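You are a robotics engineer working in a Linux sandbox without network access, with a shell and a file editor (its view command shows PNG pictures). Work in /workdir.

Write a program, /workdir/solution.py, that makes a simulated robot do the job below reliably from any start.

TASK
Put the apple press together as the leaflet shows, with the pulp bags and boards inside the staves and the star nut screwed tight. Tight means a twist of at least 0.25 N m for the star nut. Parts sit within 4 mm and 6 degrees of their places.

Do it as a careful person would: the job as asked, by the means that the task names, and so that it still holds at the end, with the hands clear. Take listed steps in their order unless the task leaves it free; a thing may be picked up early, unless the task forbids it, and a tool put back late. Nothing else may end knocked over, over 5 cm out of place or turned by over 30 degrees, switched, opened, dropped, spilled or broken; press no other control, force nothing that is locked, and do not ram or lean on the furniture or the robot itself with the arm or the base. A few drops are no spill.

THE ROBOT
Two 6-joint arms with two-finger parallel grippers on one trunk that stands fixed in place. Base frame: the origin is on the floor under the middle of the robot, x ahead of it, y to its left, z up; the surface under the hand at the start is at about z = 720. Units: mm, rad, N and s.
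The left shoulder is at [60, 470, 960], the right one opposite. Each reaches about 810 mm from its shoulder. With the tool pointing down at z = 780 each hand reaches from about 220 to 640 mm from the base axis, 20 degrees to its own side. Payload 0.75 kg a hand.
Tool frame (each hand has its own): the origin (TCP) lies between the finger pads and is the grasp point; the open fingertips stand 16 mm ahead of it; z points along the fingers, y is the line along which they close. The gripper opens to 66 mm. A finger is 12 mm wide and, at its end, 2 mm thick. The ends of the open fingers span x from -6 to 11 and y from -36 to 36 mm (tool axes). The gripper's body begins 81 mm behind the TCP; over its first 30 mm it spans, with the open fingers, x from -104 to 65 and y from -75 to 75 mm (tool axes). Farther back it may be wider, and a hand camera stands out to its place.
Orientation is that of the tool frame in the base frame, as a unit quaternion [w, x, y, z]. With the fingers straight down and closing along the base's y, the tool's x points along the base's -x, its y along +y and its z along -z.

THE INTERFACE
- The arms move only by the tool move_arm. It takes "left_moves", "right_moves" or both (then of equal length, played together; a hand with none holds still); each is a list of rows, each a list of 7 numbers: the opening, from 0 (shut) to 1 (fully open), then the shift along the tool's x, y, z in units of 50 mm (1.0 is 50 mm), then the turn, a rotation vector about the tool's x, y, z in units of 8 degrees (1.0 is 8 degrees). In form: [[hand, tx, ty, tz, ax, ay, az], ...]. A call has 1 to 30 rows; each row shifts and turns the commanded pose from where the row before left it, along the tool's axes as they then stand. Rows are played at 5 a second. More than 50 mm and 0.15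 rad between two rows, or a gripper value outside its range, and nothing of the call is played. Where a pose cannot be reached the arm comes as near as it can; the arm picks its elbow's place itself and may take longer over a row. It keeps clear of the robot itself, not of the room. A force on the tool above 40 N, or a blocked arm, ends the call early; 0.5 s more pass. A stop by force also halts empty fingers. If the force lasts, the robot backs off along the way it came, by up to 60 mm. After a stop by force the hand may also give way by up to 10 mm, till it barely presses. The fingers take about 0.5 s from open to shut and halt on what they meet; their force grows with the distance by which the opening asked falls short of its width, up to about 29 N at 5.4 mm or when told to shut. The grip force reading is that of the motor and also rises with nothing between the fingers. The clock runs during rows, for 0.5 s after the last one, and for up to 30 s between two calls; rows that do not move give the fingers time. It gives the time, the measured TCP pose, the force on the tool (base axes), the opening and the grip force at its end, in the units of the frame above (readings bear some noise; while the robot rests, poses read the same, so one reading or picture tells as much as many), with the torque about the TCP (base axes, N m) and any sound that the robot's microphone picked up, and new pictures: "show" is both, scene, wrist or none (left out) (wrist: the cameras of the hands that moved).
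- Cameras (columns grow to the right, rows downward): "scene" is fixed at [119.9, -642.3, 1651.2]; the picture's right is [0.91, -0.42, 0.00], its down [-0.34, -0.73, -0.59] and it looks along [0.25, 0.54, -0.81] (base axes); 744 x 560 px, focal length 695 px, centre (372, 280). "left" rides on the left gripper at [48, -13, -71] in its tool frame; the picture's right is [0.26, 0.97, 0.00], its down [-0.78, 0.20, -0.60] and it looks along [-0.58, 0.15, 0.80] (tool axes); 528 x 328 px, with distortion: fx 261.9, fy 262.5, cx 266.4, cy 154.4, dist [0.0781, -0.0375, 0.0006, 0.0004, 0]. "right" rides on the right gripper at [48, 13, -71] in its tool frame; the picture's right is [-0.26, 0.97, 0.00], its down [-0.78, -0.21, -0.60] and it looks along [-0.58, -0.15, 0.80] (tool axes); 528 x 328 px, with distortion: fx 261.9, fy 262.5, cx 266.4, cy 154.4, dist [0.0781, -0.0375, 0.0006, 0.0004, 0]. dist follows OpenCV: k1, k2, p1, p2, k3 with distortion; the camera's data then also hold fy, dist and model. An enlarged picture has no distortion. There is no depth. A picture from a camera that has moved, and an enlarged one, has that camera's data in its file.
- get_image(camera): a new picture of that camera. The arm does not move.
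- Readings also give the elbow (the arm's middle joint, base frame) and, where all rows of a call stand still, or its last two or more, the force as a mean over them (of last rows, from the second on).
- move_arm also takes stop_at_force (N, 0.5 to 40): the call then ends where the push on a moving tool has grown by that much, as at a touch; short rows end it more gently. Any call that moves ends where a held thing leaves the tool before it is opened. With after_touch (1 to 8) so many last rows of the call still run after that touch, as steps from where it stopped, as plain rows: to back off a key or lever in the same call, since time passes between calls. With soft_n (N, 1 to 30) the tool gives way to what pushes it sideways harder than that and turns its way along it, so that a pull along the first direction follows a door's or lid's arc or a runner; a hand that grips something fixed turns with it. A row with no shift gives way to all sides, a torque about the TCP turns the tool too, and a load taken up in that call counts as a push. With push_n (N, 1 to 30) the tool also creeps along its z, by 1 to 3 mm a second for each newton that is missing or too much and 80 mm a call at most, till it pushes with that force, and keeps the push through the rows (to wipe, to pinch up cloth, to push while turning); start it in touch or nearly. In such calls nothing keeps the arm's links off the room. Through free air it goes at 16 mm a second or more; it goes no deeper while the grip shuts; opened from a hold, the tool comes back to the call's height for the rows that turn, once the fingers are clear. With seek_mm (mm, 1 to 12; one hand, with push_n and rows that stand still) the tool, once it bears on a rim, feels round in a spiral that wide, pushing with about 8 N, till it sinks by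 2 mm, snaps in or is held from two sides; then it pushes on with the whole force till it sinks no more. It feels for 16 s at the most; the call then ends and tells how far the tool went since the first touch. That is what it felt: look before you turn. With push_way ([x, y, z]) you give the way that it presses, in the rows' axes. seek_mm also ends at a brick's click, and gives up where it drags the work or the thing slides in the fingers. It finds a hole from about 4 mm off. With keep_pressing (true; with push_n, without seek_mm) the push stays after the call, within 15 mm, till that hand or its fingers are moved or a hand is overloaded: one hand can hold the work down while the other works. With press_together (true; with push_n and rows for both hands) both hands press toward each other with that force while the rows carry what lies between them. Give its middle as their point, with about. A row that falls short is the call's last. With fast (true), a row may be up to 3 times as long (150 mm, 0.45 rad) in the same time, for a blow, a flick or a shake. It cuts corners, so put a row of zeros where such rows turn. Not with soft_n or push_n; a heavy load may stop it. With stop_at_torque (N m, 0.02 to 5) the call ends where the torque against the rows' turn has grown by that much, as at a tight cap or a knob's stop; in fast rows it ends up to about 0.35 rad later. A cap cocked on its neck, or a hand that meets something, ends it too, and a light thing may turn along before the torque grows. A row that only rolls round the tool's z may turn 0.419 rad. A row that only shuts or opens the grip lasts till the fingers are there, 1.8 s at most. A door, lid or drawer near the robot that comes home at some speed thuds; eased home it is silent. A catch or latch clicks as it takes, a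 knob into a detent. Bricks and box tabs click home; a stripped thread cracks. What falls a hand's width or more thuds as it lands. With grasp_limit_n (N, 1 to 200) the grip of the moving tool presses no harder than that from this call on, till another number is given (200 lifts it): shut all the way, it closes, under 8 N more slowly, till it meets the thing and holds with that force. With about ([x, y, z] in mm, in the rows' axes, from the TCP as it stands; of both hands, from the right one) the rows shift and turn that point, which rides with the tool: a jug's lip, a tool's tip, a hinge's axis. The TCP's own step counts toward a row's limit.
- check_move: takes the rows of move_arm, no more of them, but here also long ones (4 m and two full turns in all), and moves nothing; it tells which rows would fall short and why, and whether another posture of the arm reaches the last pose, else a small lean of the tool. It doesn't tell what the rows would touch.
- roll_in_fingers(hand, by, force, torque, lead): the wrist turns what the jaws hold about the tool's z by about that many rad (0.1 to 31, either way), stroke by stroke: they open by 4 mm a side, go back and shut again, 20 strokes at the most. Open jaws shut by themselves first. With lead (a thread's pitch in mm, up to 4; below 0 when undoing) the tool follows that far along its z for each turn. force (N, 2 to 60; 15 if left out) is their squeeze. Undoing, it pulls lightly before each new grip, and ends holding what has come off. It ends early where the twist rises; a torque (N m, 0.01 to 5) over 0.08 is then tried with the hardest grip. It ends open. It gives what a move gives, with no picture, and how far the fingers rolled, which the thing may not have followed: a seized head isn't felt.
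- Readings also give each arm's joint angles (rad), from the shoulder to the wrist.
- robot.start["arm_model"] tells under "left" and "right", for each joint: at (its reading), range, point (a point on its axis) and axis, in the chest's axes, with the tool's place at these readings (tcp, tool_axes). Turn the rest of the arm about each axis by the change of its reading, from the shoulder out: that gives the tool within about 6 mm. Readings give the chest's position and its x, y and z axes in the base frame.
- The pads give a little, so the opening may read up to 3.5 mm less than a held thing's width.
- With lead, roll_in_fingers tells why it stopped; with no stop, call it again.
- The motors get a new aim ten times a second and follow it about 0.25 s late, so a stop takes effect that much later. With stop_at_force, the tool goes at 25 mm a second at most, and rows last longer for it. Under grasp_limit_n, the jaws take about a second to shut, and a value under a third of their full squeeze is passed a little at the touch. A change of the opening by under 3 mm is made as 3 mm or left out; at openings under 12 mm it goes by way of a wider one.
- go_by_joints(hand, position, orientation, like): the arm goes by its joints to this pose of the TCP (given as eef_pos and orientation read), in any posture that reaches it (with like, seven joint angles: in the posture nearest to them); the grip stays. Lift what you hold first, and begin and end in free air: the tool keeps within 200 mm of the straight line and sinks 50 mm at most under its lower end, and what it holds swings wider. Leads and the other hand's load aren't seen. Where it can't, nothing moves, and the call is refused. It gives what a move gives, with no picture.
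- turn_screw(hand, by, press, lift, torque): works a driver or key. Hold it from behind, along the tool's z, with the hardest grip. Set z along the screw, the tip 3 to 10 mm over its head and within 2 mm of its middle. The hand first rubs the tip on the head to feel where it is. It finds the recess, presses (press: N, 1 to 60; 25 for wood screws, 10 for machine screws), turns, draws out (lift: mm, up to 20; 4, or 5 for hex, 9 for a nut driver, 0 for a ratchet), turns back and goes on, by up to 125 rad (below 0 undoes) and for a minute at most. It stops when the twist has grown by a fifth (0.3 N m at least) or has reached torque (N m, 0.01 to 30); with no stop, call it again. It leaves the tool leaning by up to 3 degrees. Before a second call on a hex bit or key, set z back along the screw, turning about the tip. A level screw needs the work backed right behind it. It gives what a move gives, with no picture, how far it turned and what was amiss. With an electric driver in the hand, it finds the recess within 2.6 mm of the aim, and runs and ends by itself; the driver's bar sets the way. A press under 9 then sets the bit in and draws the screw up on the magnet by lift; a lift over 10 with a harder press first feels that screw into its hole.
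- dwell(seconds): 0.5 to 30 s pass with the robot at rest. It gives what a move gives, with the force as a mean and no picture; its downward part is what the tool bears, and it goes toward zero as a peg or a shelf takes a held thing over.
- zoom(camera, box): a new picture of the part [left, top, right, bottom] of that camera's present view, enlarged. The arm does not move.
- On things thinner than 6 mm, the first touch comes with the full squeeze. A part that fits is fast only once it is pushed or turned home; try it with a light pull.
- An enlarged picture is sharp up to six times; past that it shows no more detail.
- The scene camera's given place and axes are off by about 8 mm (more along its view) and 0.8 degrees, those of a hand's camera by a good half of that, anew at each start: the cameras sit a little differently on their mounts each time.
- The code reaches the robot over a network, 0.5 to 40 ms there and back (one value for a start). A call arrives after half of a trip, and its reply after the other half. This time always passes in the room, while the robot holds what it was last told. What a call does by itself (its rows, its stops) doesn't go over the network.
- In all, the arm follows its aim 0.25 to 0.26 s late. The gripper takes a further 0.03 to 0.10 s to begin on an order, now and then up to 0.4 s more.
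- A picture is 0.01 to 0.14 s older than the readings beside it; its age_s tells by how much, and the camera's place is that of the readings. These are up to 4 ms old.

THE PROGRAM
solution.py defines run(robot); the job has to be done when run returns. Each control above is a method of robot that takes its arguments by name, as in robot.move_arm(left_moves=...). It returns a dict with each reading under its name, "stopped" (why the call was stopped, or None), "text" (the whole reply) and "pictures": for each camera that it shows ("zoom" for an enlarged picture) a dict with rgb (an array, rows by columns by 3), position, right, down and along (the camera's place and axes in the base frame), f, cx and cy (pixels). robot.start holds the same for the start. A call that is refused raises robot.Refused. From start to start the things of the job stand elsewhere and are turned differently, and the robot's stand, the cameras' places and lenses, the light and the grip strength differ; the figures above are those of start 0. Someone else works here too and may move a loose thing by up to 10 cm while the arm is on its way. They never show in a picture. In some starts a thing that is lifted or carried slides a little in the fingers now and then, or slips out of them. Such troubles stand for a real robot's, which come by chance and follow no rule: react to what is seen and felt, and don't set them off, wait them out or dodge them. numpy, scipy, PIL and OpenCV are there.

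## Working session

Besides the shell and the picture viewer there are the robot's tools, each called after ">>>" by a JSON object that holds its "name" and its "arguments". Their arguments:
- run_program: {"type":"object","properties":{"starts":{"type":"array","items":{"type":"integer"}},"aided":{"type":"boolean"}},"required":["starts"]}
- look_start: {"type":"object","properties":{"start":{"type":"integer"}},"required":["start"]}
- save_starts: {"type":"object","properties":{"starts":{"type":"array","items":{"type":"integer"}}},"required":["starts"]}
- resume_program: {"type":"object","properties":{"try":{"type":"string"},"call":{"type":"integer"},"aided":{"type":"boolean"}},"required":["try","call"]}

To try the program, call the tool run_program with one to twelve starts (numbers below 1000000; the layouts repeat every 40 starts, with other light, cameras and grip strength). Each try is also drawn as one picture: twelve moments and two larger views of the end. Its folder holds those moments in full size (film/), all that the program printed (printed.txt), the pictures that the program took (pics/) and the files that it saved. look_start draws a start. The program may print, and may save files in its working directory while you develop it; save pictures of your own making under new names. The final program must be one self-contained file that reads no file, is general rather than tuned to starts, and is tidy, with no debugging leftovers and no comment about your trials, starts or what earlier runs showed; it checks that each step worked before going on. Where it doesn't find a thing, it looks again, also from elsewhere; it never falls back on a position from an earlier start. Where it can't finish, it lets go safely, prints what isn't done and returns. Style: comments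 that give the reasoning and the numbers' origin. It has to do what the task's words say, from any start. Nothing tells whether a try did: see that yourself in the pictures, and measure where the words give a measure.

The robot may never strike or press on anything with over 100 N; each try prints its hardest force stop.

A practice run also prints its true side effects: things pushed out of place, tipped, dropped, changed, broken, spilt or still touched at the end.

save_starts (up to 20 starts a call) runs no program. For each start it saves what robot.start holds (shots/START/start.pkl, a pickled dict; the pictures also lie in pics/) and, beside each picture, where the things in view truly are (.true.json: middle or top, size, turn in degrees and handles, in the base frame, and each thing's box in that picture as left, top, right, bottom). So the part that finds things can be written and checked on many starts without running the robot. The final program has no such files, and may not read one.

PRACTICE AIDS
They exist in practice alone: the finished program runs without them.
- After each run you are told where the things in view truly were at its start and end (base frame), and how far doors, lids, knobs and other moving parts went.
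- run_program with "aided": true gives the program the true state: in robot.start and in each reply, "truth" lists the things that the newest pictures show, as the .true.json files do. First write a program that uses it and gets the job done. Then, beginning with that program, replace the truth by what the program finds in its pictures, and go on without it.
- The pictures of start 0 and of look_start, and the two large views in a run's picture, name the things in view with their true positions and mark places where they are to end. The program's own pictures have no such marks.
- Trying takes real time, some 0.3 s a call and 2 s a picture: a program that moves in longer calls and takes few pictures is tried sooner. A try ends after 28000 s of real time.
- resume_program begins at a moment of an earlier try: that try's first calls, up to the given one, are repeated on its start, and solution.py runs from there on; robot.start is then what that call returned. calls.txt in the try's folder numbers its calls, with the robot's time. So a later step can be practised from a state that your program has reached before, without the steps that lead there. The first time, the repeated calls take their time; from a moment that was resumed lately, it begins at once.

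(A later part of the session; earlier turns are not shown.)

```bash
cd /workdir && cat src/p70_grasps.py src/p74_plans.py
```

```text
# ------------------------------------------------------------------ grasps

PAD = np.array([3.0, 0.0, 10.0])    # the middle of the finger pads, in the tool's axes
BACK = 42.0                         # mm that the open hand comes in and draws off along its fingers


class Grasps:
    """The ways to pinch a kind of thing, and the turns after which the thing is the same as before.

    Each of `holds` is a line (point between the pads, closing direction, width, cost) and a tilt (degrees) by which
    the hand, coming from above and either way round, leans about that line.  The thing is the same after each turn
    by `period` degrees and, if it is `reversible`, upside down.
    """

    def __init__(self, kind, holds, period, reversible=False):
        self.period = rad(period)
        ends = [np.eye(4)] + [shift(z=2 * kind.mesh.middle[2]) @ turn(Y, math.pi)] * reversible
        self.symmetries = np.array([turn(Z, rad(a)) @ end for end in ends for a in range(0, 360, period)])
        body, rows = Placed([(s, np.eye(4)) for s in kind.solids]), []
        for (point, closing, width, cost), tilt in holds:
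            ahead = rot(closing * rad(tilt)) @ -Z
            for y in (closing, -closing):
                R = np.c_[np.cross(y, ahead), y, ahead]
                G = pose(point - R @ PAD, R)
                if Placed(hand_solids(G, width)[2:]).gap(body, 6) >= 6:
                    rows.append((G, width, cost))
        self.poses, self.widths, self.costs = (np.array(column) for column in zip(*rows))

    def only(self, G, width):
        """The same thing with this one grasp."""
        single = copy.copy(self)
        single.poses, single.widths, single.costs = G[None], np.array([width]), np.zeros(1)
        return single


def half_round_lines(r, flat, z, cost=0.0):
    """From flat to round face.  The spindle stands at the flat's middle, so the finger has to go in beside it."""
    lines = []
    for x in (0, 11, -11, 16, -16, 21, -21):
        top = math.sqrt(r * r - max(abs(x) - 3, 0) ** 2)
        lines.append(((x, (top + flat) / 2, z), Y, top - flat, cost + abs(x) / 20))
    return lines


def slanting_lines(r, flat, z):
    """Along a radius, askew to the flat face.  They hold less well, but the hand can lean in other directions."""
    lines = []
    for degrees in (12, -12, 22, -22, 32, -32):
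        closing, near = rot(Z * rad(degrees)) @ Y, flat / math.cos(rad(degrees)) - 5 * abs(math.tan(rad(degrees)))
        lines.append((closing * (r + near) / 2 + Z * z, closing, r - near, 1.5 + abs(degrees) / 8))
    return lines


TILTS = range(-80, 81, 8)
STAVE_TOP = STAVE_LENGTH - 8
# The lines off a stave's axis keep the fingertips off the table where it lies; those at its middle get it out of a corner.
STAVE_ENDS = [((0, 0, STAVE_TOP), X, 10, 0), ((0, 0, STAVE_TOP), Y, 22, 0.8),
              ((4, 0, STAVE_TOP), Y, 22, 1.6), ((-4, 0, STAVE_TOP), Y, 22, 1.6)]
STAVE_MIDDLES = [line for side in (1, -1) for line in (((0, 7 * side, 72), X, 10, 3), ((4 * side, 0, 72), Y, 22, 3))]
GRASPS = {
    STAVE: Grasps(STAVE, [*product(STAVE_ENDS, TILTS), *product(STAVE_MIDDLES, (-90, -70, -50, 50, 70, 90))], 180, True),
    BAG: Grasps(BAG, product(half_round_lines(50, 9, 76) + slanting_lines(50, 9, 76), TILTS), 360, True),
    BOARD: Grasps(BOARD, product(half_round_lines(52, 8, 10.5) + half_round_lines(52, 8, 12.5, 0.7)
                                 + slanting_lines(52, 8, 10.5), TILTS), 360, True),
    BLOCK: Grasps(BLOCK, product([((0, 0, 21), X, 56, 0)], TILTS), 15, True),
    WASHER: Grasps(WASHER, product([((0, 0, 8.5), X, 42, 0)], TILTS), 15, True),
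    # The last line is for a nut that lies on its star.
    NUT: Grasps(NUT, [*product([((0, 0, 22), Y, 49, 0), ((0, 0, 22), X, 56, 0.6)], range(-176, 181, 8)),
                      *product([((0, 0, 17), Y, 49, 1)], range(104, 257, 8))], 60),
    HOOP: Grasps(HOOP, product([((66, 0, 35), X, 7, 0)], TILTS), 180)}


def strain(q, tools):
    """What speaks against postures: a leaning hand, and joints near their ends or the arm near its full stretch."""
    tilt = np.arccos(np.clip(-tools[..., 2, 2], -1, 1))
    room = np.minimum(q - Q_LOW, Q_HIGH - q)
    cost = 0.5 * tilt ** 2 + (np.maximum(0, 1 - room / [0.2, 0.2, 0.4, 0.4, 0.3, 0.3]) ** 2).sum(-1)
    return np.where(reachable(q, 0.03) & (tilt < rad(88)), cost, np.inf)


class Berth:
    """A pose at which a thing is taken or left, and what each grasp of each arm would cost there.

    `way` are the shifts (base axes) that lead the held thing from there into free air; a berth in mid-air has none.
    `room` is how far each open finger stands off the thing, `toll` is what speaks against the berth itself, and
    the hand has to be able to turn the thing there by the angle `stroke`, clockwise.
    """

    def __init__(self, cell, thing, T, way, room, toll=0.0, seat=None, stroke=0.0):
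        self.cell, self.thing, self.T, self.room, self.toll, self.seat = cell, thing, T, room, toll, seat
        self.way, self.grasps, self.known, self.stroke = [pose(w) for w in way], GRASPS[thing.kind], {}, stroke
        self.landmark, self.shunned = cell.pan.T, None

    def survey(self, arm, grasps):
        """Postures and their strain for every symmetry and grasp, heedless of obstacles, and each grasp's least."""
        if (arm, grasps) not in self.known:
            tools = (self.T @ grasps.symmetries)[:, None] @ grasps.poses
            turned = [self.T @ turn(Z, -a) @ inv(self.T) @ tools for a in np.arange(self.stroke, 0.01, -rad(20))]
            tools = np.array([w @ tools for w in self.way[::-1]] + [tools @ shift(z=-BACK), tools] + turned[::-1]
                             + [t @ shift(z=-BACK) for t in turned[:1]])
            q = arm.joints_for(tools)
            steady = np.abs(np.diff(q, axis=0)).max((0, 3)) < 1.0
            cost = strain(q, tools)
            cost = np.where(steady, (cost[len(self.way) + 1] + cost.max(0)) / 2, np.inf)
            self.known[arm, grasps] = q, cost, cost.min(0)
        return self.known[arm, grasps]

    @cached_property
    def obstacles(self):
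        return self.cell.obstacles(None, but=[self.thing])

    def least(self, arm, grasps):
        """For each grasp, what it costs at the very least, as far as that has been worked out."""
        return self.survey(arm, grasps)[2]

    def cost(self, arm, grasps, k):
        """What grasp k costs with the obstacles in mind, and the symmetry to use."""
        if (arm, grasps, k) not in self.known:
            q, strains, least = self.survey(arm, grasps)
            width, best = grasps.widths[k], (np.inf, 0)
            for s in np.argsort(strains[:, k]):
                if strains[s, k] >= best[0]:
                    break
                fingers, rest = 6.0, 8.0        # clearances that are enough; much less is only a last resort
                for n, posture in list(enumerate(q[:, s, k]))[::-1]:
                    solids = arm.solids(posture, min(width + 2 * self.room * (n >= len(self.way)), FULL_OPENING))
                    fingers = Placed(solids[:2]).gap(self.obstacles, fingers)
                    rest = Placed(solids[2:]).gap(self.obstacles, rest) if fingers > 0 else 0
                    if rest < 5 or (self.shunned and Placed(solids).gap(self.shunned, 40) < 40):
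                        break
                else:
                    cramped = 1.5 * (1 - fingers / 6) ** 2 + 3 * max(0, 1 - fingers) + (8 - rest)
                    best = min(best, (strains[s, k] + cramped, s))
            self.known[arm, grasps, k], least[k] = best, best[0]
        return self.known[arm, grasps, k]


class Offer(Berth):
    """A thing at T as one arm, in the posture q, holds it out to the other."""

    def __init__(self, cell, thing, T, giver, q):
        super().__init__(cell, thing, T, [], 8.5)
        self.giver, self.shunned = giver, Placed(giver.solids(q, FULL_OPENING))

    def least(self, arm, grasps):
        return super().least(arm, grasps) + (np.inf if arm is self.giver else 0)


class Held:
    """Stands in for a berth where the thing is in a hand already, or where any grasp will do."""

    def __init__(self, thing, grasps):
        self.thing, self.grasps, self.T, self.toll = thing, grasps, thing.T, 0.0

    def least(self, arm, grasps):
        return np.full(len(grasps.poses), 0 if self.thing.holder in (arm, None) else np.inf)

    def cost(self, arm, grasps, k):
        return 0.0, 0


class Transfer:
    """The cheapest way, if it costs less than `bound`, for an arm to bring a thing from a source to a target."""

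    def __init__(self, arms, pairs, bound=np.inf):
        self.cost = np.inf
        options = []
        for source, target in pairs:
            for arm in arms:
                tolls = source.grasps.costs + source.toll + target.toll
                least = tolls + source.least(arm, source.grasps) + target.least(arm, source.grasps)
                options += [(least[k], tolls[k], k, arm, source, target) for k in np.flatnonzero(least < bound)]
        for least, toll, k, arm, source, target in sorted(options, key=lambda o: o[0]):
            if least >= self.cost:
                break
            grasps = source.grasps
            there, end = target.cost(arm, grasps, k)
            here, start = source.cost(arm, grasps, k) if there < np.inf else (0, 0)
            if here + there + toll < min(self.cost, bound):
                self.cost, self.width = here + there + toll, grasps.widths[k]
                self.arm, self.source, self.target = arm, source, target
                self.symmetry, self.grasp = grasps.symmetries[start], grasps.poses[k]
                self.goal = target.T @ grasps.symmetries[end]

    def chosen(self):
        """Turn the thing's axes so that `grasp` is the tool's pose in them, and `goal` theirs at the end."""
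        self.source.thing.relabel(self.symmetry)
        return self

    def __bool__(self):
        return bool(self.cost < np.inf)


# ------------------------------------------------------------------- plans

class Seat:
    """A part's place in the press, given in the pan's axes.

    The part begins to enter it `mouth` mm higher up and has to be `within` so many mm of its line by then.
    Each of `ways` is (cost, points in the seat's axes from just over the mouth out into free air), and each
    of `strokes` is (cost, angle by which the part is turned there before it is let go).
    """

    def __init__(self, kind, local, mouth, within, room, ways, strokes=((0, 0),)):
        self.kind, self.local, self.mouth, self.within, self.room = kind, local, mouth, within, room
        self.ways, self.strokes = ways, strokes


def on_spindle(kind, z):
    mouth = SPINDLE_TOP - z
    return Seat(kind, shift(z=z), mouth, 0.9, 5, [(0, [(0, 0, mouth + 4.5), (0, 0, mouth + 32)]),
                                                  (0.4, [(0, 0, mouth + 4.5), (0, 0, mouth + 16)])])


def beside_spindle(z):
    """Ways for a half-round part: in from outside or, where the arm is too short for that, along its flat face."""
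    return [(toll, [(0, 0, z), (0, 1, z + 18), (x, y, z + 21)]) for x, y, toll in ((0, 25, 0), (25, 7, 1), (-25, 7, 1))]


# A stave that came straight down could catch on the board, 4 mm beside it.  So it comes in low: from outside
# or, where the arm is too short for that, from the side on which there is no stave yet.
STAVE_WAYS = [(toll + extra, [(0, 0, 23), (2, 0, high - 2), (x, y, high)])
              for high, extra in ((55, 0), (36, 0.3)) for x, y, toll in ((22, 0, 0), (9, 22, 0.2), (9, -22, 0.2))]
BAG_SEATS = [Seat(BAG, turn(Z, a) @ shift(z=FLOOR), 18.5, 1.3, 3, beside_spindle(24)) for a in (0, math.pi)]
BOARD_SEATS = [Seat(BOARD, turn(Z, a) @ shift(z=115), 0, 1.3, 3, beside_spindle(6)) for a in (0, math.pi)]
STAVE_SEATS = [Seat(STAVE, turn(Z, rad(30 * k)) @ shift(POCKET_RADIUS, 0, FLOOR), 18.5, 0.9, 3, STAVE_WAYS)
               for k in range(12)]
HOOP_SEAT = Seat(HOOP, shift(z=132), 18, 0.9, 4, [(0, [(0, 0, 22), (0, 0, 68)])])
BLOCK_SEAT, WASHER_SEAT = on_spindle(BLOCK, 131), on_spindle(WASHER, 159.5)
# The nut is first set on the spindle's top.  It is turned by whole sixths, so that the grip is the same each time.
STROKES = [(0, rad(120)), (0.8, rad(60))]
NUT_SEAT = Seat(NUT, shift(z=SPINDLE_TOP - 1), 0, 0.9, 8.5, [(0, [(0, 0, 5.5), (0, 0, 30)])], STROKES)
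# The leaflet's steps 2 to 9.  Within a step the order is free.
STEPS = [BAG_SEATS, BOARD_SEATS, STAVE_SEATS[:6], STAVE_SEATS[6:], [HOOP_SEAT], [BLOCK_SEAT], [WASHER_SEAT], [NUT_SEAT]]
LIFT = [(0, 0, 20), (0, 0, 45)]     # the way up from where a thing is taken
DETOUR = 2.0        # what it costs to put a thing down on the way and take it anew


def toppled(thing):
    return thing.kind is BAG and 45 < lean(thing.T) < 135 and not thing.holder


class Planner(Survey):
    """Choosing the order of the parts, and for each the arm, the grasp and any stop on the way."""

    def __init__(self, robot):
        super().__init__(robot)
        self.later = {}         # the seats for the present kind of part that are still to come, and their berths

    def loose(self, kind):
        return [t for t in self.all_of(kind) if t.seat is None]

    def stand_in(self, kind, T):
        part = copy.copy(self.probe)
        part.kind, part.local = kind, T
        return part

    def open_seats(self, seats):
        return [seat for seat in seats if all(thing.seat is not seat for thing in self.things)]

    def source(self, thing):
        """The fingers open well clear of a thing, unless it is in the pan or something else is too close for that."""
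        if thing.holder:
            return Held(thing, GRASPS[thing.kind].only(inv(thing.local), thing.holder.width + 1))
        for room in (8.5, 5, 3)[2 * int(np.linalg.norm((thing.middle - self.pan.T[:3, 3])[:2]) < 80):]:
            berth = Berth(self, thing, thing.T, LIFT, room)
            if self.taking(berth) < 2 * DETOUR:
                break
        return berth

    def taking(self, source):
        return Transfer(self.arms, [(source, Held(source.thing, source.grasps))]).cost

    def ration(self, sources):
        """Put a toll on those of some like parts that later seats will need.

        Many a seat is within reach of one arm only, and so is many a part.
        """
        costs = np.array([[min(Transfer(self.arms, [(source, b) for b in berths], 3 * DETOUR).cost, 3 * DETOUR)
                           for berths in self.later.values()] for source in sources])
        without = [np.delete(costs, k, 0) for k in range(len(sources))]
        tolls = [rest[linear_sum_assignment(rest)].sum() for rest in without]
        for source, toll in zip(sources, tolls):
            source.toll = toll - min(tolls)

    def berths(self, seat, thing):
        T = self.pan.T @ seat.local
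        berths = [Berth(self, thing, T, np.array(way) @ T[:3, :3].T, seat.room, toll + extra, seat, stroke)
                  for toll, way in seat.ways for extra, stroke in seat.strokes]
        return [b for b in berths if Placed(thing.solids(b.way[-1] @ T)).gap(b.obstacles, 8) >= 8]

    def order(self, kind):
        """The open seats for a kind, with their berths, in an order in which no part is in the way of a later one.

        It is found backwards: with all of them filled, the part that is easiest to take out goes in last.
        """
        steps = [self.open_seats(step) for step in STEPS if step[0].kind is kind]
        things, order = list(self.things), {}
        parts = {seat: self.stand_in(kind, self.pan.T @ seat.local) for step in steps for seat in step}

        def cost(seat):
            return Transfer(self.arms, [(Held(parts[seat], GRASPS[kind]), berth) for berth in berths[seat]]).cost

        for step in steps[::-1]:
            for _ in step:
                self.things = things + list(parts.values())
                berths = {seat: self.berths(seat, parts[seat]) for seat in step if seat in parts}
                last = min(berths, key=cost)
                order = {last: berths[last], **order}
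                del parts[last]
        self.things = things
        return order

    def neighbours(self, thing):
        """All that stands out from the table and the work boards, but for this thing."""
        return Placed([s for t in self.things if t is not thing and not t.holder
                       for s in t.solids()[t.kind in (MAT, TRAY):]] + [(STAND, np.eye(4))])

    def stations(self, thing, rests, count):
        """Up to so many berths, drawn at random round the pan, at which a thing can be left in one of these poses."""
        others = self.neighbours(thing)
        for _ in range(30 * count):
            rest = rests[self.random.integers(len(rests))]
            x, y = self.random.normal((self.pan.T[0, 3] - 60, self.pan.T[1, 3] / 2), (100, 190))
            place = shift(x, y) @ turn(Z, self.random.uniform(-math.pi, math.pi))
            level = self.level_under(thing.kind, place, rest)
            gap = Placed(thing.solids(shift(z=level) @ place @ rest)).gap(others, 45) if level else 0
            if gap > 12 and count and all(math.dist(bag.middle[:2], (x, y)) > 200 for bag in filter(toppled, self.things)):
                count -= 1
                yield Berth(self, thing, shift(z=level) @ place @ rest, [(0, 0, 6), (0, 0, 36)], 6, (45 - gap) / 60)

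    def meetings(self, stave):
        """Berths in mid-air, drawn at random, at which one hand could hold a stave by one end for the other.

        A lying stave can only be taken nearly square to its length, which does not suit every pocket.
        """
        others = self.neighbours(stave)
        for _ in range(900):
            x, y, z = self.random.uniform((260, -150, 50), (520, 150, 260))
            slant, slope, roll = np.radians(self.random.normal((90, 90, 0), (25, 20, 40)))
            T = shift(x, y, TABLE + z) @ turn(Z, slant) @ turn(Y, slope) @ turn(Z, roll) @ shift(*-STAVE.mesh.middle)
            if Placed(stave.solids(T)).gap(others, 30) >= 30:
                # Were it to fall, it had better fall only a little way, and onto the bare table.
                below = Placed(stave.solids(shift(z=25 - z) @ T)).gap(others, 30)
                edge = max(self.off_table(apply(T, STAVE.mesh.corners)).max() + 30, 0)
                yield Berth(self, stave, T, [], 8.5, z / 200 + (30 - max(below, 0) + edge) / 25)

    def park(self, source, rests):
        """A transfer to any station, in the first of these poses for which there is one."""
        for rest in rests:
            transfer = Transfer(self.arms, [(source, station) for station in self.stations(source.thing, [rest], 80)])
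            if transfer:
                return transfer.chosen()
        raise Stuck(f"no way was found to move a {source.thing.kind.name}")

    def plan(self, seat, things, detour=DETOUR, whim=0.0):
        """The first transfer on the cheapest way of one of these things to a seat, directly or by a station.

        Random tolls of up to `whim` keep a choice that has failed from being made over and over.
        """
        part = things[0] if len(things) == 1 else self.stand_in(seat.kind, np.eye(4))     # all others stay obstacles
        sources, targets = [self.source(thing) for thing in things], self.berths(seat, part)
        if len(sources) > 1:
            self.ration(sources)
        elif part.holder and part.kind is STAVE:
            sources.append(Offer(self, part, part.T, part.holder, part.holder.q))
        for source in sources:
            source.toll += self.random.uniform(0, whim, len(source.grasps.costs))
        for target in targets:
            target.toll += self.random.uniform(0, whim)
        best = Transfer(self.arms, [(s, t) for s in sources for t in targets])
        if best.cost < detour + 0.5:
            return best.chosen()
        total, rests, easiest = best.cost, [rest for rest, _ in seat.kind.rests], min(sources, key=self.taking)
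        least = self.taking(easiest) + detour
        # A stave is handed over, or laid on its face or its edge, whichever suits the next grasp; all else stays upright.
        for stops in ([self.meetings(part), self.stations(part, rests, 900)] if seat.kind is STAVE
                      else [self.stations(part, rests[:1], 900)]):
            for n, stop in enumerate(stops):
                if total <= least or (n >= 200 and total < np.inf):
                    break
                first = Transfer(self.arms, [(s, stop) for s in sources], total - detour)
                if first:
                    if not stop.way:
                        stop = Offer(self, part, stop.T, first.arm, first.arm.joints_for(first.goal @ first.grasp))
                    second = Transfer(self.arms, [(stop, t) for t in targets], total - detour - first.cost)
                    if second:
                        best, total = first, first.cost + second.cost + detour
        # If one stop will not do, the thing is moved anyhow, and upright if it can be: from there it may.
        return best.chosen() if best else self.park(easiest, rests)
```

View /workdir/runs/069_start21/film.png

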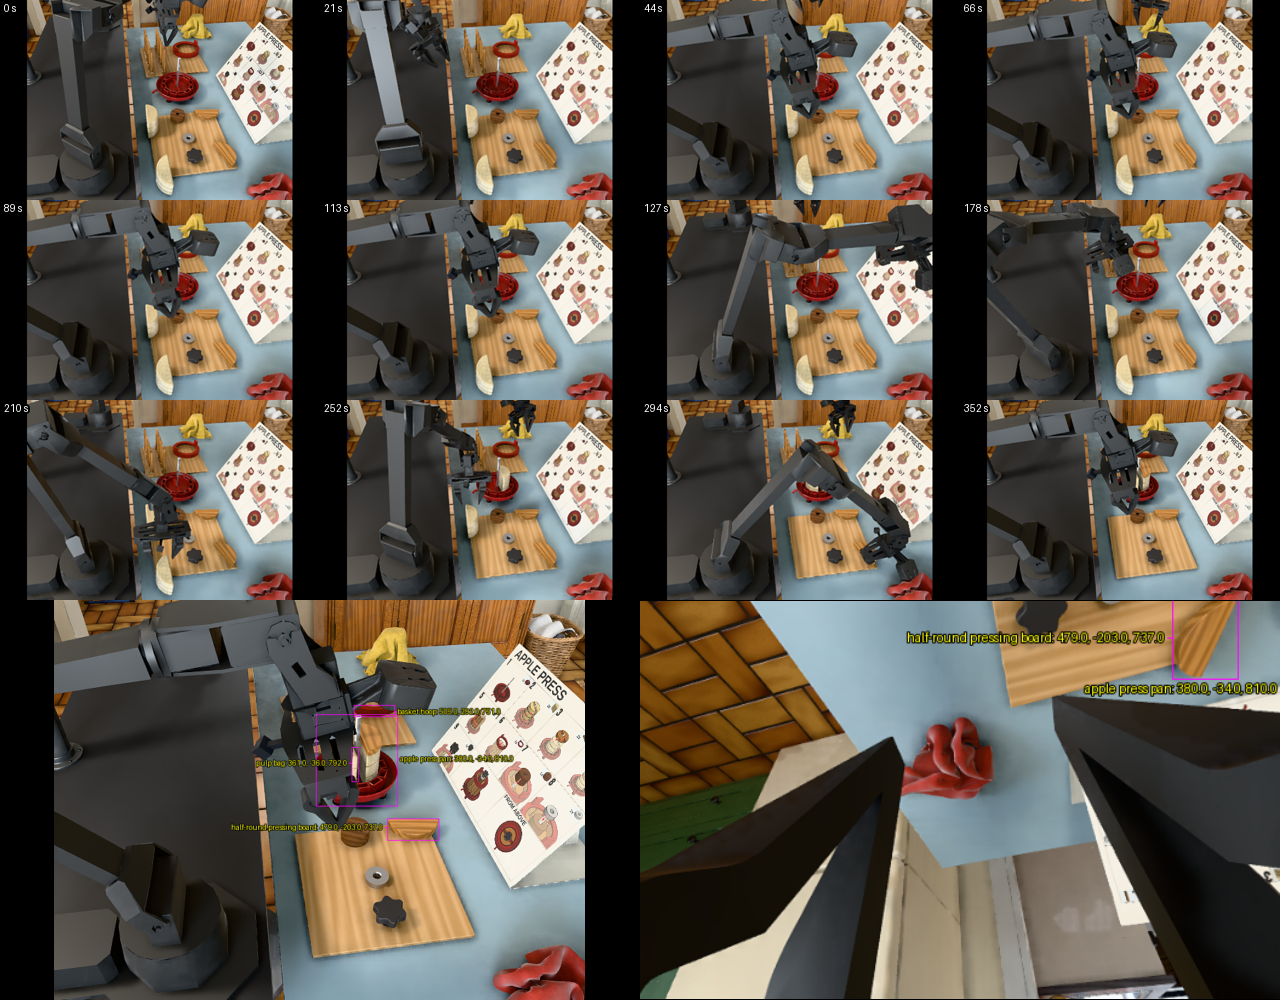

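```bash
cd /workdir && cat src/p90_job.py && cat dev/why.py dev/d.py
```

```text
# --------------------------------------------------------------------- job

NUT_DOWN = 171.5        # the washer's top, over the table
TWIST = 0.45            # N m beyond the joints' friction.  The task asks 0.25; at about 1.1 the whole press turns.
FREE_RUN = rad(1200)    # the nut has 4 1/4 turns to go, so after its first stroke it surely runs free this far
CREEP = rad(4)          # a tight nut's twist grows by 0.1 N m a degree, so such a step cannot turn the press


class Job(Shoves):
    """The leaflet's steps, each part checked in its place before the next."""

    def __init__(self, robot):
        super().__init__(robot)
        self.tight, self.turned = False, 0.0
        self.friction = [0.15]      # the torques read on the nut while it ran free

    def held(self):
        return [arm.load for arm in self.arms if arm.load]

    def haunts(self, thing):
        """The hollows under a thing into which it may have dropped: its seats, and the sockets of the staves."""
        places = [self.pan.T @ seat.local for step in STEPS for seat in self.open_seats(step) if seat.kind is thing.kind]
        if thing.kind is STAVE:
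            places += [T for T in self.all_of(TRAY)[0].T @ SOCKETS if self.vacant(STAVE, T)]
        aside = [np.linalg.norm((apply(T, thing.kind.mesh.middle) - thing.middle)[:2]) for T in places]
        return [places[k] for k in np.argsort(aside)[:2] if aside[k] < 25]

    def find_in_hand(self, thing):
        """Look for a held thing that may have swung far round between the pads.  Returns whether it was seen."""
        arm, before = thing.holder, thing.local
        for degrees in (25, -25, 50, -50, 0):
            thing.put(arm.tool @ shift(*PAD) @ turn(Y, rad(degrees)) @ shift(*-PAD) @ before, spread(1, 1), arm)
            if self.look(thing, [spread((5, 1, 5), (2, 9, 2))], arm.tool @ shift(*PAD), least=0.4):
                return True
        return False

    def set_down(self, thing):
        """Put a held thing on the table by feel: standing or lying if it can be, or else just as it is held."""
        arm, rests = thing.holder, [rest for rest, _ in thing.kind.rests] + [thing.kind.resting(thing.T)]
        transfer = self.park(self.source(thing), rests)
        self.approach(arm, transfer.target.way[-1] @ transfer.goal @ transfer.grasp)
        self.sink(arm, transfer.goal, -2.0)
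        self.let_go(arm, arm.gripped + 12)

    def find_pan_again(self):
        """Look for it with a free hand's camera.  It still stands flat, with all that is in it."""
        before, arm = self.pan.T, self.nearest_arm(self.pan.middle)
        arm = self.other(arm) if arm.load else arm

        def likeness(T):
            # It looks the same every 30 degrees, and is taken to have turned by the least of these.
            self.pan.put(shift(*(T - before)[:2, 3]) @ before @ turn(Z, wrap(heading(inv(before) @ T), rad(30))),
                         spread((5, 5, 0.1), (0.03, 0.03, 4)))
            return self.fit(self.pan, [picture]).likeness

        for _ in range(3):
            q = self.viewpoint(arm, samples(self.pan), (300, 450), (40, 85), lambda _, q: -2 * effort(arm.q, q), 0.7)
            if q is not None:
                self.go(arm, q)
                picture = self.picture(arm.camera, samples(self.pan), 110)
                best = max([before] + search(PAN, [picture], around(before[:3, 3], 130), TABLE, 4), key=likeness)
                if likeness(best) > LIKE_ENOUGH and self.sight_pan(picture):
                    if apart(self.pan.T, before)[0] < 4:        # then it was the scene camera that was off
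                        self.belief.restart(self.scene.block, np.diag(self.scene.doubt ** 2))
                        self.sighted.pop(self.scene, None)
                    return
                likeness(before)
        raise Stuck("the pan was lost")

    def find_again(self, thing):
        """Look for a thing that was moved or has fallen: where it was, then near there, then all over the table."""
        if thing is self.pan:
            return self.find_pan_again()
        if thing.holder and not thing.holder.dropped:
            if self.find_in_hand(thing):
                return
            self.set_down(thing)
        near, arm, thing.seat = around(thing.middle, 140), thing.holder, None
        places = [thing.T] if thing in self.things and not arm else []
        self.things = [t for t in self.things if t is not thing]
        if arm:
            thing.put(thing.T, spread(4, 4))
            arm.load = None
            self.let_go(arm, arm.gripped + 8)
        for T in places or self.haunts(thing):
            thing.put(T, spread(4, 4))
            self.things.append(thing)
            if not self.confirm([thing]):
                return
            self.things.remove(thing)
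        for region in (near, WORK_AREA):
            if not self.hunt([thing], self.cover(region, 3), region):
                return
        raise Stuck(f"a {thing.kind.name} was lost")

    def draw_off(self, arm):
        """Get an arm that was stopped off whatever it has met."""
        if arm.dropped:
            raise Lost(arm.load)
        if arm.load:
            arm.glide(shift(z=25) @ arm.tool, gain=0)
        else:
            self.let_go(arm, arm.width + 8)

    def attempt(self, step, *arguments):
        """Try a step.  If it is cut short, make sure again of where things are and return None."""
        try:
            return step(*arguments)
        except Stuck as trouble:
            print("Trying another way:", trouble)
            return None
        except (Interrupted, Lost) as trouble:
            troubles = [trouble]
        for _ in range(6):
            try:
                if isinstance(troubles[-1], Lost):
                    self.find_again(troubles[-1].thing)
                else:
                    self.draw_off(troubles[-1].arm)
                troubles.pop()
            except (Interrupted, Lost) as trouble:
                troubles = [t for t in troubles if isinstance(t, Lost)] + [trouble]
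            if not troubles:
                return None
        raise Stuck("one mishap led to another")

    def coax(self, things):
        """Do something about one of these things, none of which is handy.  Returns False if nothing can be done."""
        for remedy, thing in product((self.coaxing, self.hindrance, self.poking), things):
            found = remedy(thing)
            if isinstance(found, Thing):
                if self.take(self.park(self.source(found), [found.kind.rests[0][0]])):
                    self.set_down(found)
            elif found and self.make(found):
                self.find_again(thing)
            if found:
                return True
        return False

    def move_once(self, seat, things, detour, whim, leeway):
        """One transfer towards a seat.  Returns the thing if it was put down or is held out, else None."""
        if any(thing.kind is not seat.kind for thing in self.held()):
            return self.set_down(*self.held())
        if not (self.held() or any(map(self.handy, things))) and self.coax(things):
            return None
        transfer = self.plan(seat, self.held() or things, detour, whim)
        thing = transfer.source.thing
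        if not (thing.holder is transfer.arm or self.take(transfer)):
            return None
        if not transfer.target.way:
            self.approach(transfer.arm, transfer.goal @ inv(thing.local))
            return thing
        if not self.deliver(transfer, leeway if transfer.target.seat else (10, 2.5)):
            return None
        if not self.look(thing, [spread(0.5, 0.5), spread((4, 4, 1), (2, 2, 5)), spread((8, 8, 2), 10)]):
            raise Lost(thing)
        if not transfer.target.seat and max(apart(levelled(thing, transfer.goal), thing.T)) < 5:
            thing.put(levelled(thing, transfer.goal), spread((0.8, 0.8, 0.3), (0.3, 0.3, 0.8)))
        return thing

    def fill(self, seat):
        things, stops, failures = self.loose(seat.kind), 0, 0
        for attempt in range(25):
            # The task allows 4 mm and 6 degrees.  Some of that is kept for what the cameras may miss, and a
            # board has to leave room for the staves as well.
            leeway = np.minimum(np.array((2.0, 3.2) if seat.kind is BOARD else (2.8, 4.0)) + attempt / 12, (3.2, 4.8))
            # Each stop makes another less welcome, lest a part be passed to and fro; a hold that keeps failing is given up.
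            detour = -DETOUR if self.held() and failures % 6 == 5 else DETOUR * 3 ** min(stops, 3)
            moved = self.attempt(self.move_once, seat, things, detour, min(0.4 * failures, 1.5), leeway)
            for thing in self.loose(seat.kind):
                if not thing.holder and (misfit(thing, self.pan.T @ seat.local) < leeway + 0.5).all():
                    thing.put(levelled(thing, self.pan.T @ seat.local), spread(0.8, 0.8), self.pan)
                    thing.seat = seat
                    return
            stops, failures = (stops + 1, 0) if moved else (stops, failures + 1)
            things = [moved] if moved else things if failures < 3 else self.loose(seat.kind)
        raise Stuck(f"a {seat.kind.name} would not go into its place")

    # The nut.

    def follow_nut(self, nut):
        """See how far round and down the nut is.  Returns its height over the washer."""
        if not self.look(nut, [spread((0.5, 0.5, 1), (0.3, 0.3, 4)), spread(3, (2, 2, 15))]):
            raise Lost(nut)
        return nut.T[2, 3] - TABLE - NUT_DOWN

    def spin(self, arm, nut, tool, stroke):
        """A quick stroke on a nut that should run free.  If it does not, all further strokes are slow."""
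        try:
            self.wind(arm, tool, nut.T, stroke, gain=0, stop_at_torque=TWIST)
            free = arm.torque < TWIST
        except Interrupted:
            free = False
        self.turned += stroke if free else FREE_RUN

    def creep(self, arm, nut, tool, stroke):
        """A stroke of small steps.  It ends, with the nut tight, where the twist has grown and the hand is held back."""
        for step in range(round(stroke / CREEP)):
            start = wound(tool, nut.T, step * CREEP)
            self.wind(arm, start, nut.T, CREEP, gain=0)
            twist, behind = arm.torque - max(np.median(self.friction), 0.15), heading(arm.tool @ inv(start)) + CREEP
            if twist > TWIST and (behind > rad(1.5) or twist > 1.8 * TWIST):
                self.tight = True
                return
            self.friction.append(arm.torque)

    def screw(self, nut):
        """Stroke by stroke, with the hand leaning as far as its reach demands."""
        berths = [Berth(self, nut, nut.T, [], 8.5, toll, stroke=stroke) for toll, stroke in STROKES]
        grip = Transfer(self.arms, [(berth, Held(nut, berth.grasps)) for berth in berths])
        if not grip:
            raise Stuck("no hand can turn the nut")
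        arm, stroke = grip.chosen().arm, grip.source.stroke
        self.watch(arm, samples(nut), self.sweep(arm, nut.T @ grip.grasp, nut.T, stroke), nut)
        if not self.reach(grip):
            return
        start = nut.T
        for _ in range(round(3 * 2 * math.pi / stroke)):
            height, tool = self.follow_nut(nut), nut.T @ grip.grasp
            # A nut that has slipped round is taken anew.
            if apart(arm.tool, tool)[1] > 8 or apart(nut.T, start)[1] > 15 or not arm.pinch(grip.width):
                break
            quick = self.turned + stroke <= FREE_RUN and height > 1.5
            (self.spin if quick else self.creep)(arm, nut, shift(z=-1) @ tool, stroke)
            turned = wrap(heading(tool @ inv(arm.tool)) - stroke / 2) + stroke / 2
            nut.put(wound(nut.T, nut.T, turned) @ turn(Z, stroke), spread((0.5, 0.5, 1), (0.5, 0.5, 2)), self.pan)
            arm.set_opening(FULL_OPENING)
            if turned < stroke - rad(6) or self.tight:
                break
            end = shift(z=-PITCH * stroke / (2 * math.pi)) @ wound(tool, nut.T, stroke)
            self.wind(arm, end, nut.T, -stroke, gain=0.3)
        self.let_go(arm, FULL_OPENING)

    def tighten(self):
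        nut, = self.all_of(NUT)
        for _ in range(10):
            if np.linalg.norm((nut.T - self.pan.T)[:2, 3]) > 8:
                nut.seat, self.turned = None, 0.0
                self.fill(NUT_SEAT)
            nut.seat = NUT_SEAT
            self.attempt(self.screw, nut)
            if self.tight:
                return
        raise Stuck("the nut would not come tight")

    # The whole job.

    def put_in(self, kind):
        self.later = self.order(kind)
        for seat in list(self.later):
            del self.later[seat]
            self.fill(seat)

    def work(self):
        for arm in self.arms:
            arm.anchor()
        self.survey()
        for kind in dict.fromkeys(step[0].kind for step in STEPS):
            self.put_in(kind)
        self.tighten()

    def undone(self):
        names = [seat.kind.name for step in STEPS for seat in self.open_seats(step)]
        parts = [f"put in {names.count(name)} x {name}" for name in dict.fromkeys(names)]
        return ", ".join(parts + ["screw the nut tight"] * (not self.tight))

    def withdraw(self):
        """Leave with empty hands, clear of the work."""
        for _ in range(4):
            for thing in self.held():
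                self.attempt(self.set_down, thing)
        for arm in sorted(self.arms, key=lambda a: np.linalg.norm(a.tool[:3, 3] - shoulder(a.sign))):
            self.go(arm, HOME)


def run(robot):
    job = Job(robot)
    for step in (job.work, job.withdraw):
        try:
            step()
        except (Stuck, Lost, Interrupted, robot.Refused) as trouble:
            print("Stopped:", trouble)
    print("Not done: " + job.undone() if job.undone() else "The press is put together and its nut is tight.")
# python dev/why.py RUN/ck_N.pkl KIND
exec(open('/workdir/dev/d.py').read())
c=loadck('/workdir/runs/'+sys.argv[1]); kind=globals()[sys.argv[2]]; g=GRASPS[kind]
print('pan',c.pan.T[:2,3],'%.0f'%math.degrees(heading(c.pan.T)))
for th in c.loose(kind):
    s=c.source(th); print('thing',centre(th),'yaw %.0f lean %.0f'%(math.degrees(heading(th.T)),lean(th.T)),[(a.name,'%.2f'%s.least(a,s.grasps).min(),'%.2f'%Transfer([a],[(s,Held(th,s.grasps))]).cost) for a in c.arms])
for seat in c.open_seats([s for st in STEPS for s in st if s.kind is kind]):
    B=c.berths(seat,th); print('seat',round(math.degrees(heading(c.pan.T@seat.local))),len(B),[(a.name,'%.2f'%min([np.inf]+[b.least(a,g).min() for b in B]),'%.2f'%Transfer([a],[(Held(th,b.grasps),b) for b in B]).cost) for a in c.arms])
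    for a in c.arms:
        ok=[(min(b.cost(a,g,k)[0] for b in B)+g.costs[k],k) for k in range(len(g.poses))] if B else []
        for v,k in sorted(ok)[:6]:
            if v<np.inf: print('   ',a.name,k,'%.2f'%v,'z',g.poses[k][:3,2],'y',g.poses[k][:3,1],'at',apply(g.poses[k],PAD))
import glob,pickle,time,sys
for f in sorted(glob.glob('/workdir/src/p*.py')): exec(compile(open(f).read(),f,'exec'))
from PIL import Image
np.set_printoptions(precision=2,suppress=True,linewidth=200)
def show(ims,cols=2,out='/tmp/v.png'):
    h=max(i.shape[0] for i in ims); w=max(i.shape[1] for i in ims); M=np.zeros((h*((len(ims)+cols-1)//cols),w*cols,3),np.uint8)
    for k,i in enumerate(ims): M[k//cols*h:k//cols*h+i.shape[0],k%cols*w:k%cols*w+i.shape[1]]=i
    Image.fromarray(M).save(out)
def draw(p,items,scale=1,col=(0,255,0),im=None,occl=True):
    if im is None: im=cv2.resize(p.rgb,None,fx=scale,fy=scale,interpolation=cv2.INTER_AREA if scale<1 else cv2.INTER_CUBIC)
    for k,(m,T) in enumerate(items):
        for u in Outline(p,m,T,(items[:k]+items[k+1:]+p.robot_solids) if occl else []).uv:
            cv2.circle(im,tuple(int(round(x*16)) for x in (u+.5)*scale-.5),10,col,-1,cv2.LINE_AA,4)
    return im
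def label(im,t): cv2.putText(im,str(t),(4,16),0,.5,(0,0,0),3); cv2.putText(im,str(t),(4,16),0,.5,(255,255,255),1); return im
class R0: pass
def load(n,run='013'):
    D=pickle.load(open(f'/workdir/runs/{run}_start{n}/rec.pkl','rb')); r=R0(); r.start=D['start']; return Cell(r),D
def goto(c,d):
    for a,q,w in zip(c.arms,d['q'],d['w']): a.arrive(q); a.width=w
    return Picture(dict(scene=c.scene,left=c.arms[0].camera,right=c.arms[1].camera)[d['cam']],d['data'],c.robot_solids())
def truepan(D): tp=[t for t in D['truth'] if 'pan' in t['name']][0]; return shift(*tp['centre'][:2],720)@turn(Z,rad(tp['yaw']))@shift(0,11)
STARTS=[0,1,2,4,6,7,13,15,17]
def truerack(D):
    S=[t for t in D['truth'] if 'stave' in t['name']]; c=np.array([t['centre'][:2] for t in S]); return shift(*(c.min(0)+c.max(0))/2,729)@turn(Z,rad(S[0]['yaw']+90))
def calibrated(n):
    c,D=load(n); P=truepan(D); K=truerack(D)
    pan=c.add(PAN,P,spread((.4,.4,.3),(.03,.03,.4))); rack=c.add(RACK,K,spread((1,1,.3),(.03,.03,.5)))
    for it in range(2):
        pics=[]
        for d in D['rec']:
            p=goto(c,d); p.tag=d['tag']
            for th in (pan,rack)[:it+1]:
                f=c.fit(th,[p])
                if f.score>0.4 and f.amount>40: f.accept()
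            pics.append(p.freeze())
        if it==0:
            for o in c.arms+[a.camera for a in c.arms]+[c.scene]: c.belief.restart(o.block,np.diag(o.doubt**2))
            pan.put(P,spread((.4,.4,.3),(.03,.03,.4)))
    for p in pics: p.maps={}
    return c,D,pics
import json
def shot_truth(n):
    allt={}
    for cam in('scene','left','right'):
        for t in json.load(open(f'/workdir/shots/{n}/pics/000_{cam}.true.json'))['things']: allt[(t['name'],tuple(t['centre']))]=t
    return dict(truth=list(allt.values()))
def blank(n):
    r=R0(); r.start=pickle.load(open(f'/workdir/shots/{n}/start.pkl','rb')); c=Cell(r); c.unexplored=[]; return c
def closeups():
    A=pickle.load(open('/workdir/runs/009_start0/cal.pkl','rb')); r=R0(); r.start=A['start']; c=Cell(r); P=shift(453,-40,720)@turn(Z,rad(-90)); out={}
    def go(d):
        for a in c.arms: a.arrive(read_joints(d['read'],a.name)); a.width=d['read'][a.name+'_width']
        return Picture(c.arms[d['side']=='right'].camera,d['pic'],c.robot_solids())
    pan=c.add(PAN,P,spread((.4,.4,.3),(.03,.03,.4)))
    for it in range(2):
        for d in A['D']:
            if d['what']=='pan':
                f=c.fit(pan,[go(d)])
                if f.score>.4: f.accept()
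        if it==0:
            for o in c.arms+[a.camera for a in c.arms]: c.belief.restart(o.block,np.diag(o.doubt**2))
    for d in A['D']: out.setdefault(d['what'],[]).append(go(d).freeze())
    return c,out
def loadck(path):
    exec(open('/workdir/dev/harness.py').read().split('def overlay')[0],globals())
    global ROB
    ROB=R0(); return restore(path)
def centre(t): return t.middle
def loadjob(p):
    c=loadck('/workdir/runs/'+p); c.__class__=Job
    if c.bare.shape!=TILES.shape[:2]: c.bare=np.pad(c.bare,[(2,4),(0,0)]); c.map_under([t for t in c.things if t.kind in GRASPS and t.kind is not STAVE])
    if p<'066':
        m=c.all_of(MAT)[0]; T=c.square_patch()[1]
        if np.linalg.norm((T-m.T)[:2,3])>20: m.local=T
    return c
def planview(c,extra=[],out='/tmp/v.png',ret=False):
    im=np.full((640,1300,3),255,np.uint8); px=lambda p:np.int32(np.c_[620-p[:,1],800-p[:,0]])
    for t in TILES[c.bare>0]: u=px(t[None])[0]; im[max(u[1]-5,0):u[1]+5,u[0]-5:u[0]+5]=(200,215,255)
    for pairs,col in [(t.solids(),(0,0,0)) for t in c.things]+extra:
        for s,T in pairs: cv2.polylines(im,[cv2.convexHull(px(apply(T,s.corners)))],True,col,1)
    if ret: return im
    Image.fromarray(im).save(out)
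```

```bash
cd /workdir && ls runs/069_start2[125] | grep ck_; python dev/why.py 069_start21/ck_220.pkl board 2>&1 | tail -30
```

```text
ck_108.pkl
ck_146.pkl
ck_184.pkl
ck_220.pkl
ck_100.pkl
ck_132.pkl
ck_164.pkl
ck_190.pkl
ck_130.pkl
ck_159.pkl
ck_189.pkl
ck_92.pkl
Traceback (most recent call last):
  File "/workdir/dev/why.py", line 3, in <module>
    c=loadck('/workdir/runs/'+sys.argv[1]); kind=globals()[sys.argv[2]]; g=GRASPS[kind]
                                                 ~~~~~~~~~^^^^^^^^^^^^^
KeyError: 'board'
```

```bash
cd /workdir && for c in 069_start21/ck_220.pkl 069_start22/ck_190.pkl 069_start25/ck_189.pkl; do echo == $c; python dev/why.py $c BOARD 2>&1 | tail -30; done
```

```text
== 069_start21/ck_220.pkl
pan [394.37 -33.07] -86
thing [188.19 533.46 741.96] yaw -90 lean 90 [('left', 'inf', 'inf'), ('right', 'inf', 'inf')]
seat 94 3 [('left', '0.01', '1.13'), ('right', '0.00', '1.13')]
    left 152 1.13 z [-0.41  0.   -0.91] y [0. 1. 0.] at [16.   29.17 10.5 ]
    left 234 1.18 z [-0.28  0.   -0.96] y [0. 1. 0.] at [21.   28.39 10.5 ]
    left 237 1.26 z [-0.41  0.   -0.91] y [-0. -1. -0.] at [21.   28.39 10.5 ]
    left 153 1.28 z [-0.41  0.   -0.91] y [-0. -1. -0.] at [16.   29.17 10.5 ]
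    left 155 1.31 z [-0.53  0.   -0.85] y [-0. -1. -0.] at [16.   29.17 10.5 ]
    left 236 1.32 z [-0.41  0.   -0.91] y [0. 1. 0.] at [21.   28.39 10.5 ]
    right 183 1.13 z [ 0.41  0.   -0.91] y [-0. -1. -0.] at [-16.    29.17  10.5 ]
    right 182 1.28 z [ 0.41  0.   -0.91] y [0. 1. 0.] at [-16.    29.17  10.5 ]
    right 180 1.36 z [ 0.53  0.   -0.85] y [0. 1. 0.] at [-16.    29.17  10.5 ]
    right 269 1.38 z [ 0.28  0.   -0.96] y [-0. -1. -0.] at [-21.    28.39  10.5 ]
    right 267 1.49 z [ 0.41  0.   -0.91] y [-0. -1. -0.] at [-21.    28.39  10.5 ]
    right 266 1.49 z [ 0.41  0.   -0.91] y [0. 1. 0.] at [-21.    28.39  10.5 ]
== 069_start22/ck_190.pkl
pan [354.83  66.32] -91
thing [242.06 431.83 750.99] yaw 88 lean 90 [('left', 'inf', 'inf'), ('right', 'inf', 'inf')]
seat 89 3 [('left', '0.00', '1.15'), ('right', '0.01', '1.16')]
    left 152 1.15 z [-0.41  0.   -0.91] y [0. 1. 0.] at [16.   29.17 10.5 ]
    left 234 1.22 z [-0.28  0.   -0.96] y [0. 1. 0.] at [21.   28.39 10.5 ]
    left 269 1.28 z [ 0.28  0.   -0.96] y [-0. -1. -0.] at [-21.    28.39  10.5 ]
    left 153 1.28 z [-0.41  0.   -0.91] y [-0. -1. -0.] at [16.   29.17 10.5 ]
    left 237 1.33 z [-0.41  0.   -0.91] y [-0. -1. -0.] at [21.   28.39 10.5 ]
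    left 236 1.40 z [-0.41  0.   -0.91] y [0. 1. 0.] at [21.   28.39 10.5 ]
    right 183 1.16 z [ 0.41  0.   -0.91] y [-0. -1. -0.] at [-16.    29.17  10.5 ]
    right 269 1.27 z [ 0.28  0.   -0.96] y [-0. -1. -0.] at [-21.    28.39  10.5 ]
    right 182 1.28 z [ 0.41  0.   -0.91] y [0. 1. 0.] at [-16.    29.17  10.5 ]
    right 266 1.36 z [ 0.41  0.   -0.91] y [0. 1. 0.] at [-21.    28.39  10.5 ]
    right 267 1.41 z [ 0.41  0.   -0.91] y [-0. -1. -0.] at [-21.    28.39  10.5 ]
    right 180 1.43 z [ 0.53  0.   -0.85] y [0. 1. 0.] at [-16.    29.17  10.5 ]
== 069_start25/ck_189.pkl
pan [ 404.79 -108.2 ] 92
thing [ 187.8  -370.41  742.02] yaw -90 lean 90 [('left', 'inf', 'inf'), ('right', 'inf', 'inf')]
seat -88 3 [('left', '0.16', '1.86'), ('right', '0.00', '1.13')]
    left 181 1.51 z [ 0.53  0.   -0.85] y [-0. -1. -0.] at [-16.    29.17  10.5 ]
    left 180 1.55 z [ 0.53  0.   -0.85] y [0. 1. 0.] at [-16.    29.17  10.5 ]
    left 264 1.58 z [ 0.53  0.   -0.85] y [0. 1. 0.] at [-21.    28.39  10.5 ]
    left 265 1.68 z [ 0.53  0.   -0.85] y [-0. -1. -0.] at [-21.    28.39  10.5 ]
    left 178 1.80 z [ 0.64  0.   -0.77] y [0. 1. 0.] at [-16.    29.17  10.5 ]
    left 262 2.05 z [ 0.64  0.   -0.77] y [0. 1. 0.] at [-21.    28.39  10.5 ]
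    right 152 1.13 z [-0.41  0.   -0.91] y [0. 1. 0.] at [16.   29.17 10.5 ]
    right 153 1.28 z [-0.41  0.   -0.91] y [-0. -1. -0.] at [16.   29.17 10.5 ]
    right 155 1.28 z [-0.53  0.   -0.85] y [-0. -1. -0.] at [16.   29.17 10.5 ]
    right 234 1.30 z [-0.28  0.   -0.96] y [0. 1. 0.] at [21.   28.39 10.5 ]
    right 237 1.35 z [-0.41  0.   -0.91] y [-0. -1. -0.] at [21.   28.39 10.5 ]
    right 236 1.35 z [-0.41  0.   -0.91] y [0. 1. 0.] at [21.   28.39 10.5 ]
```

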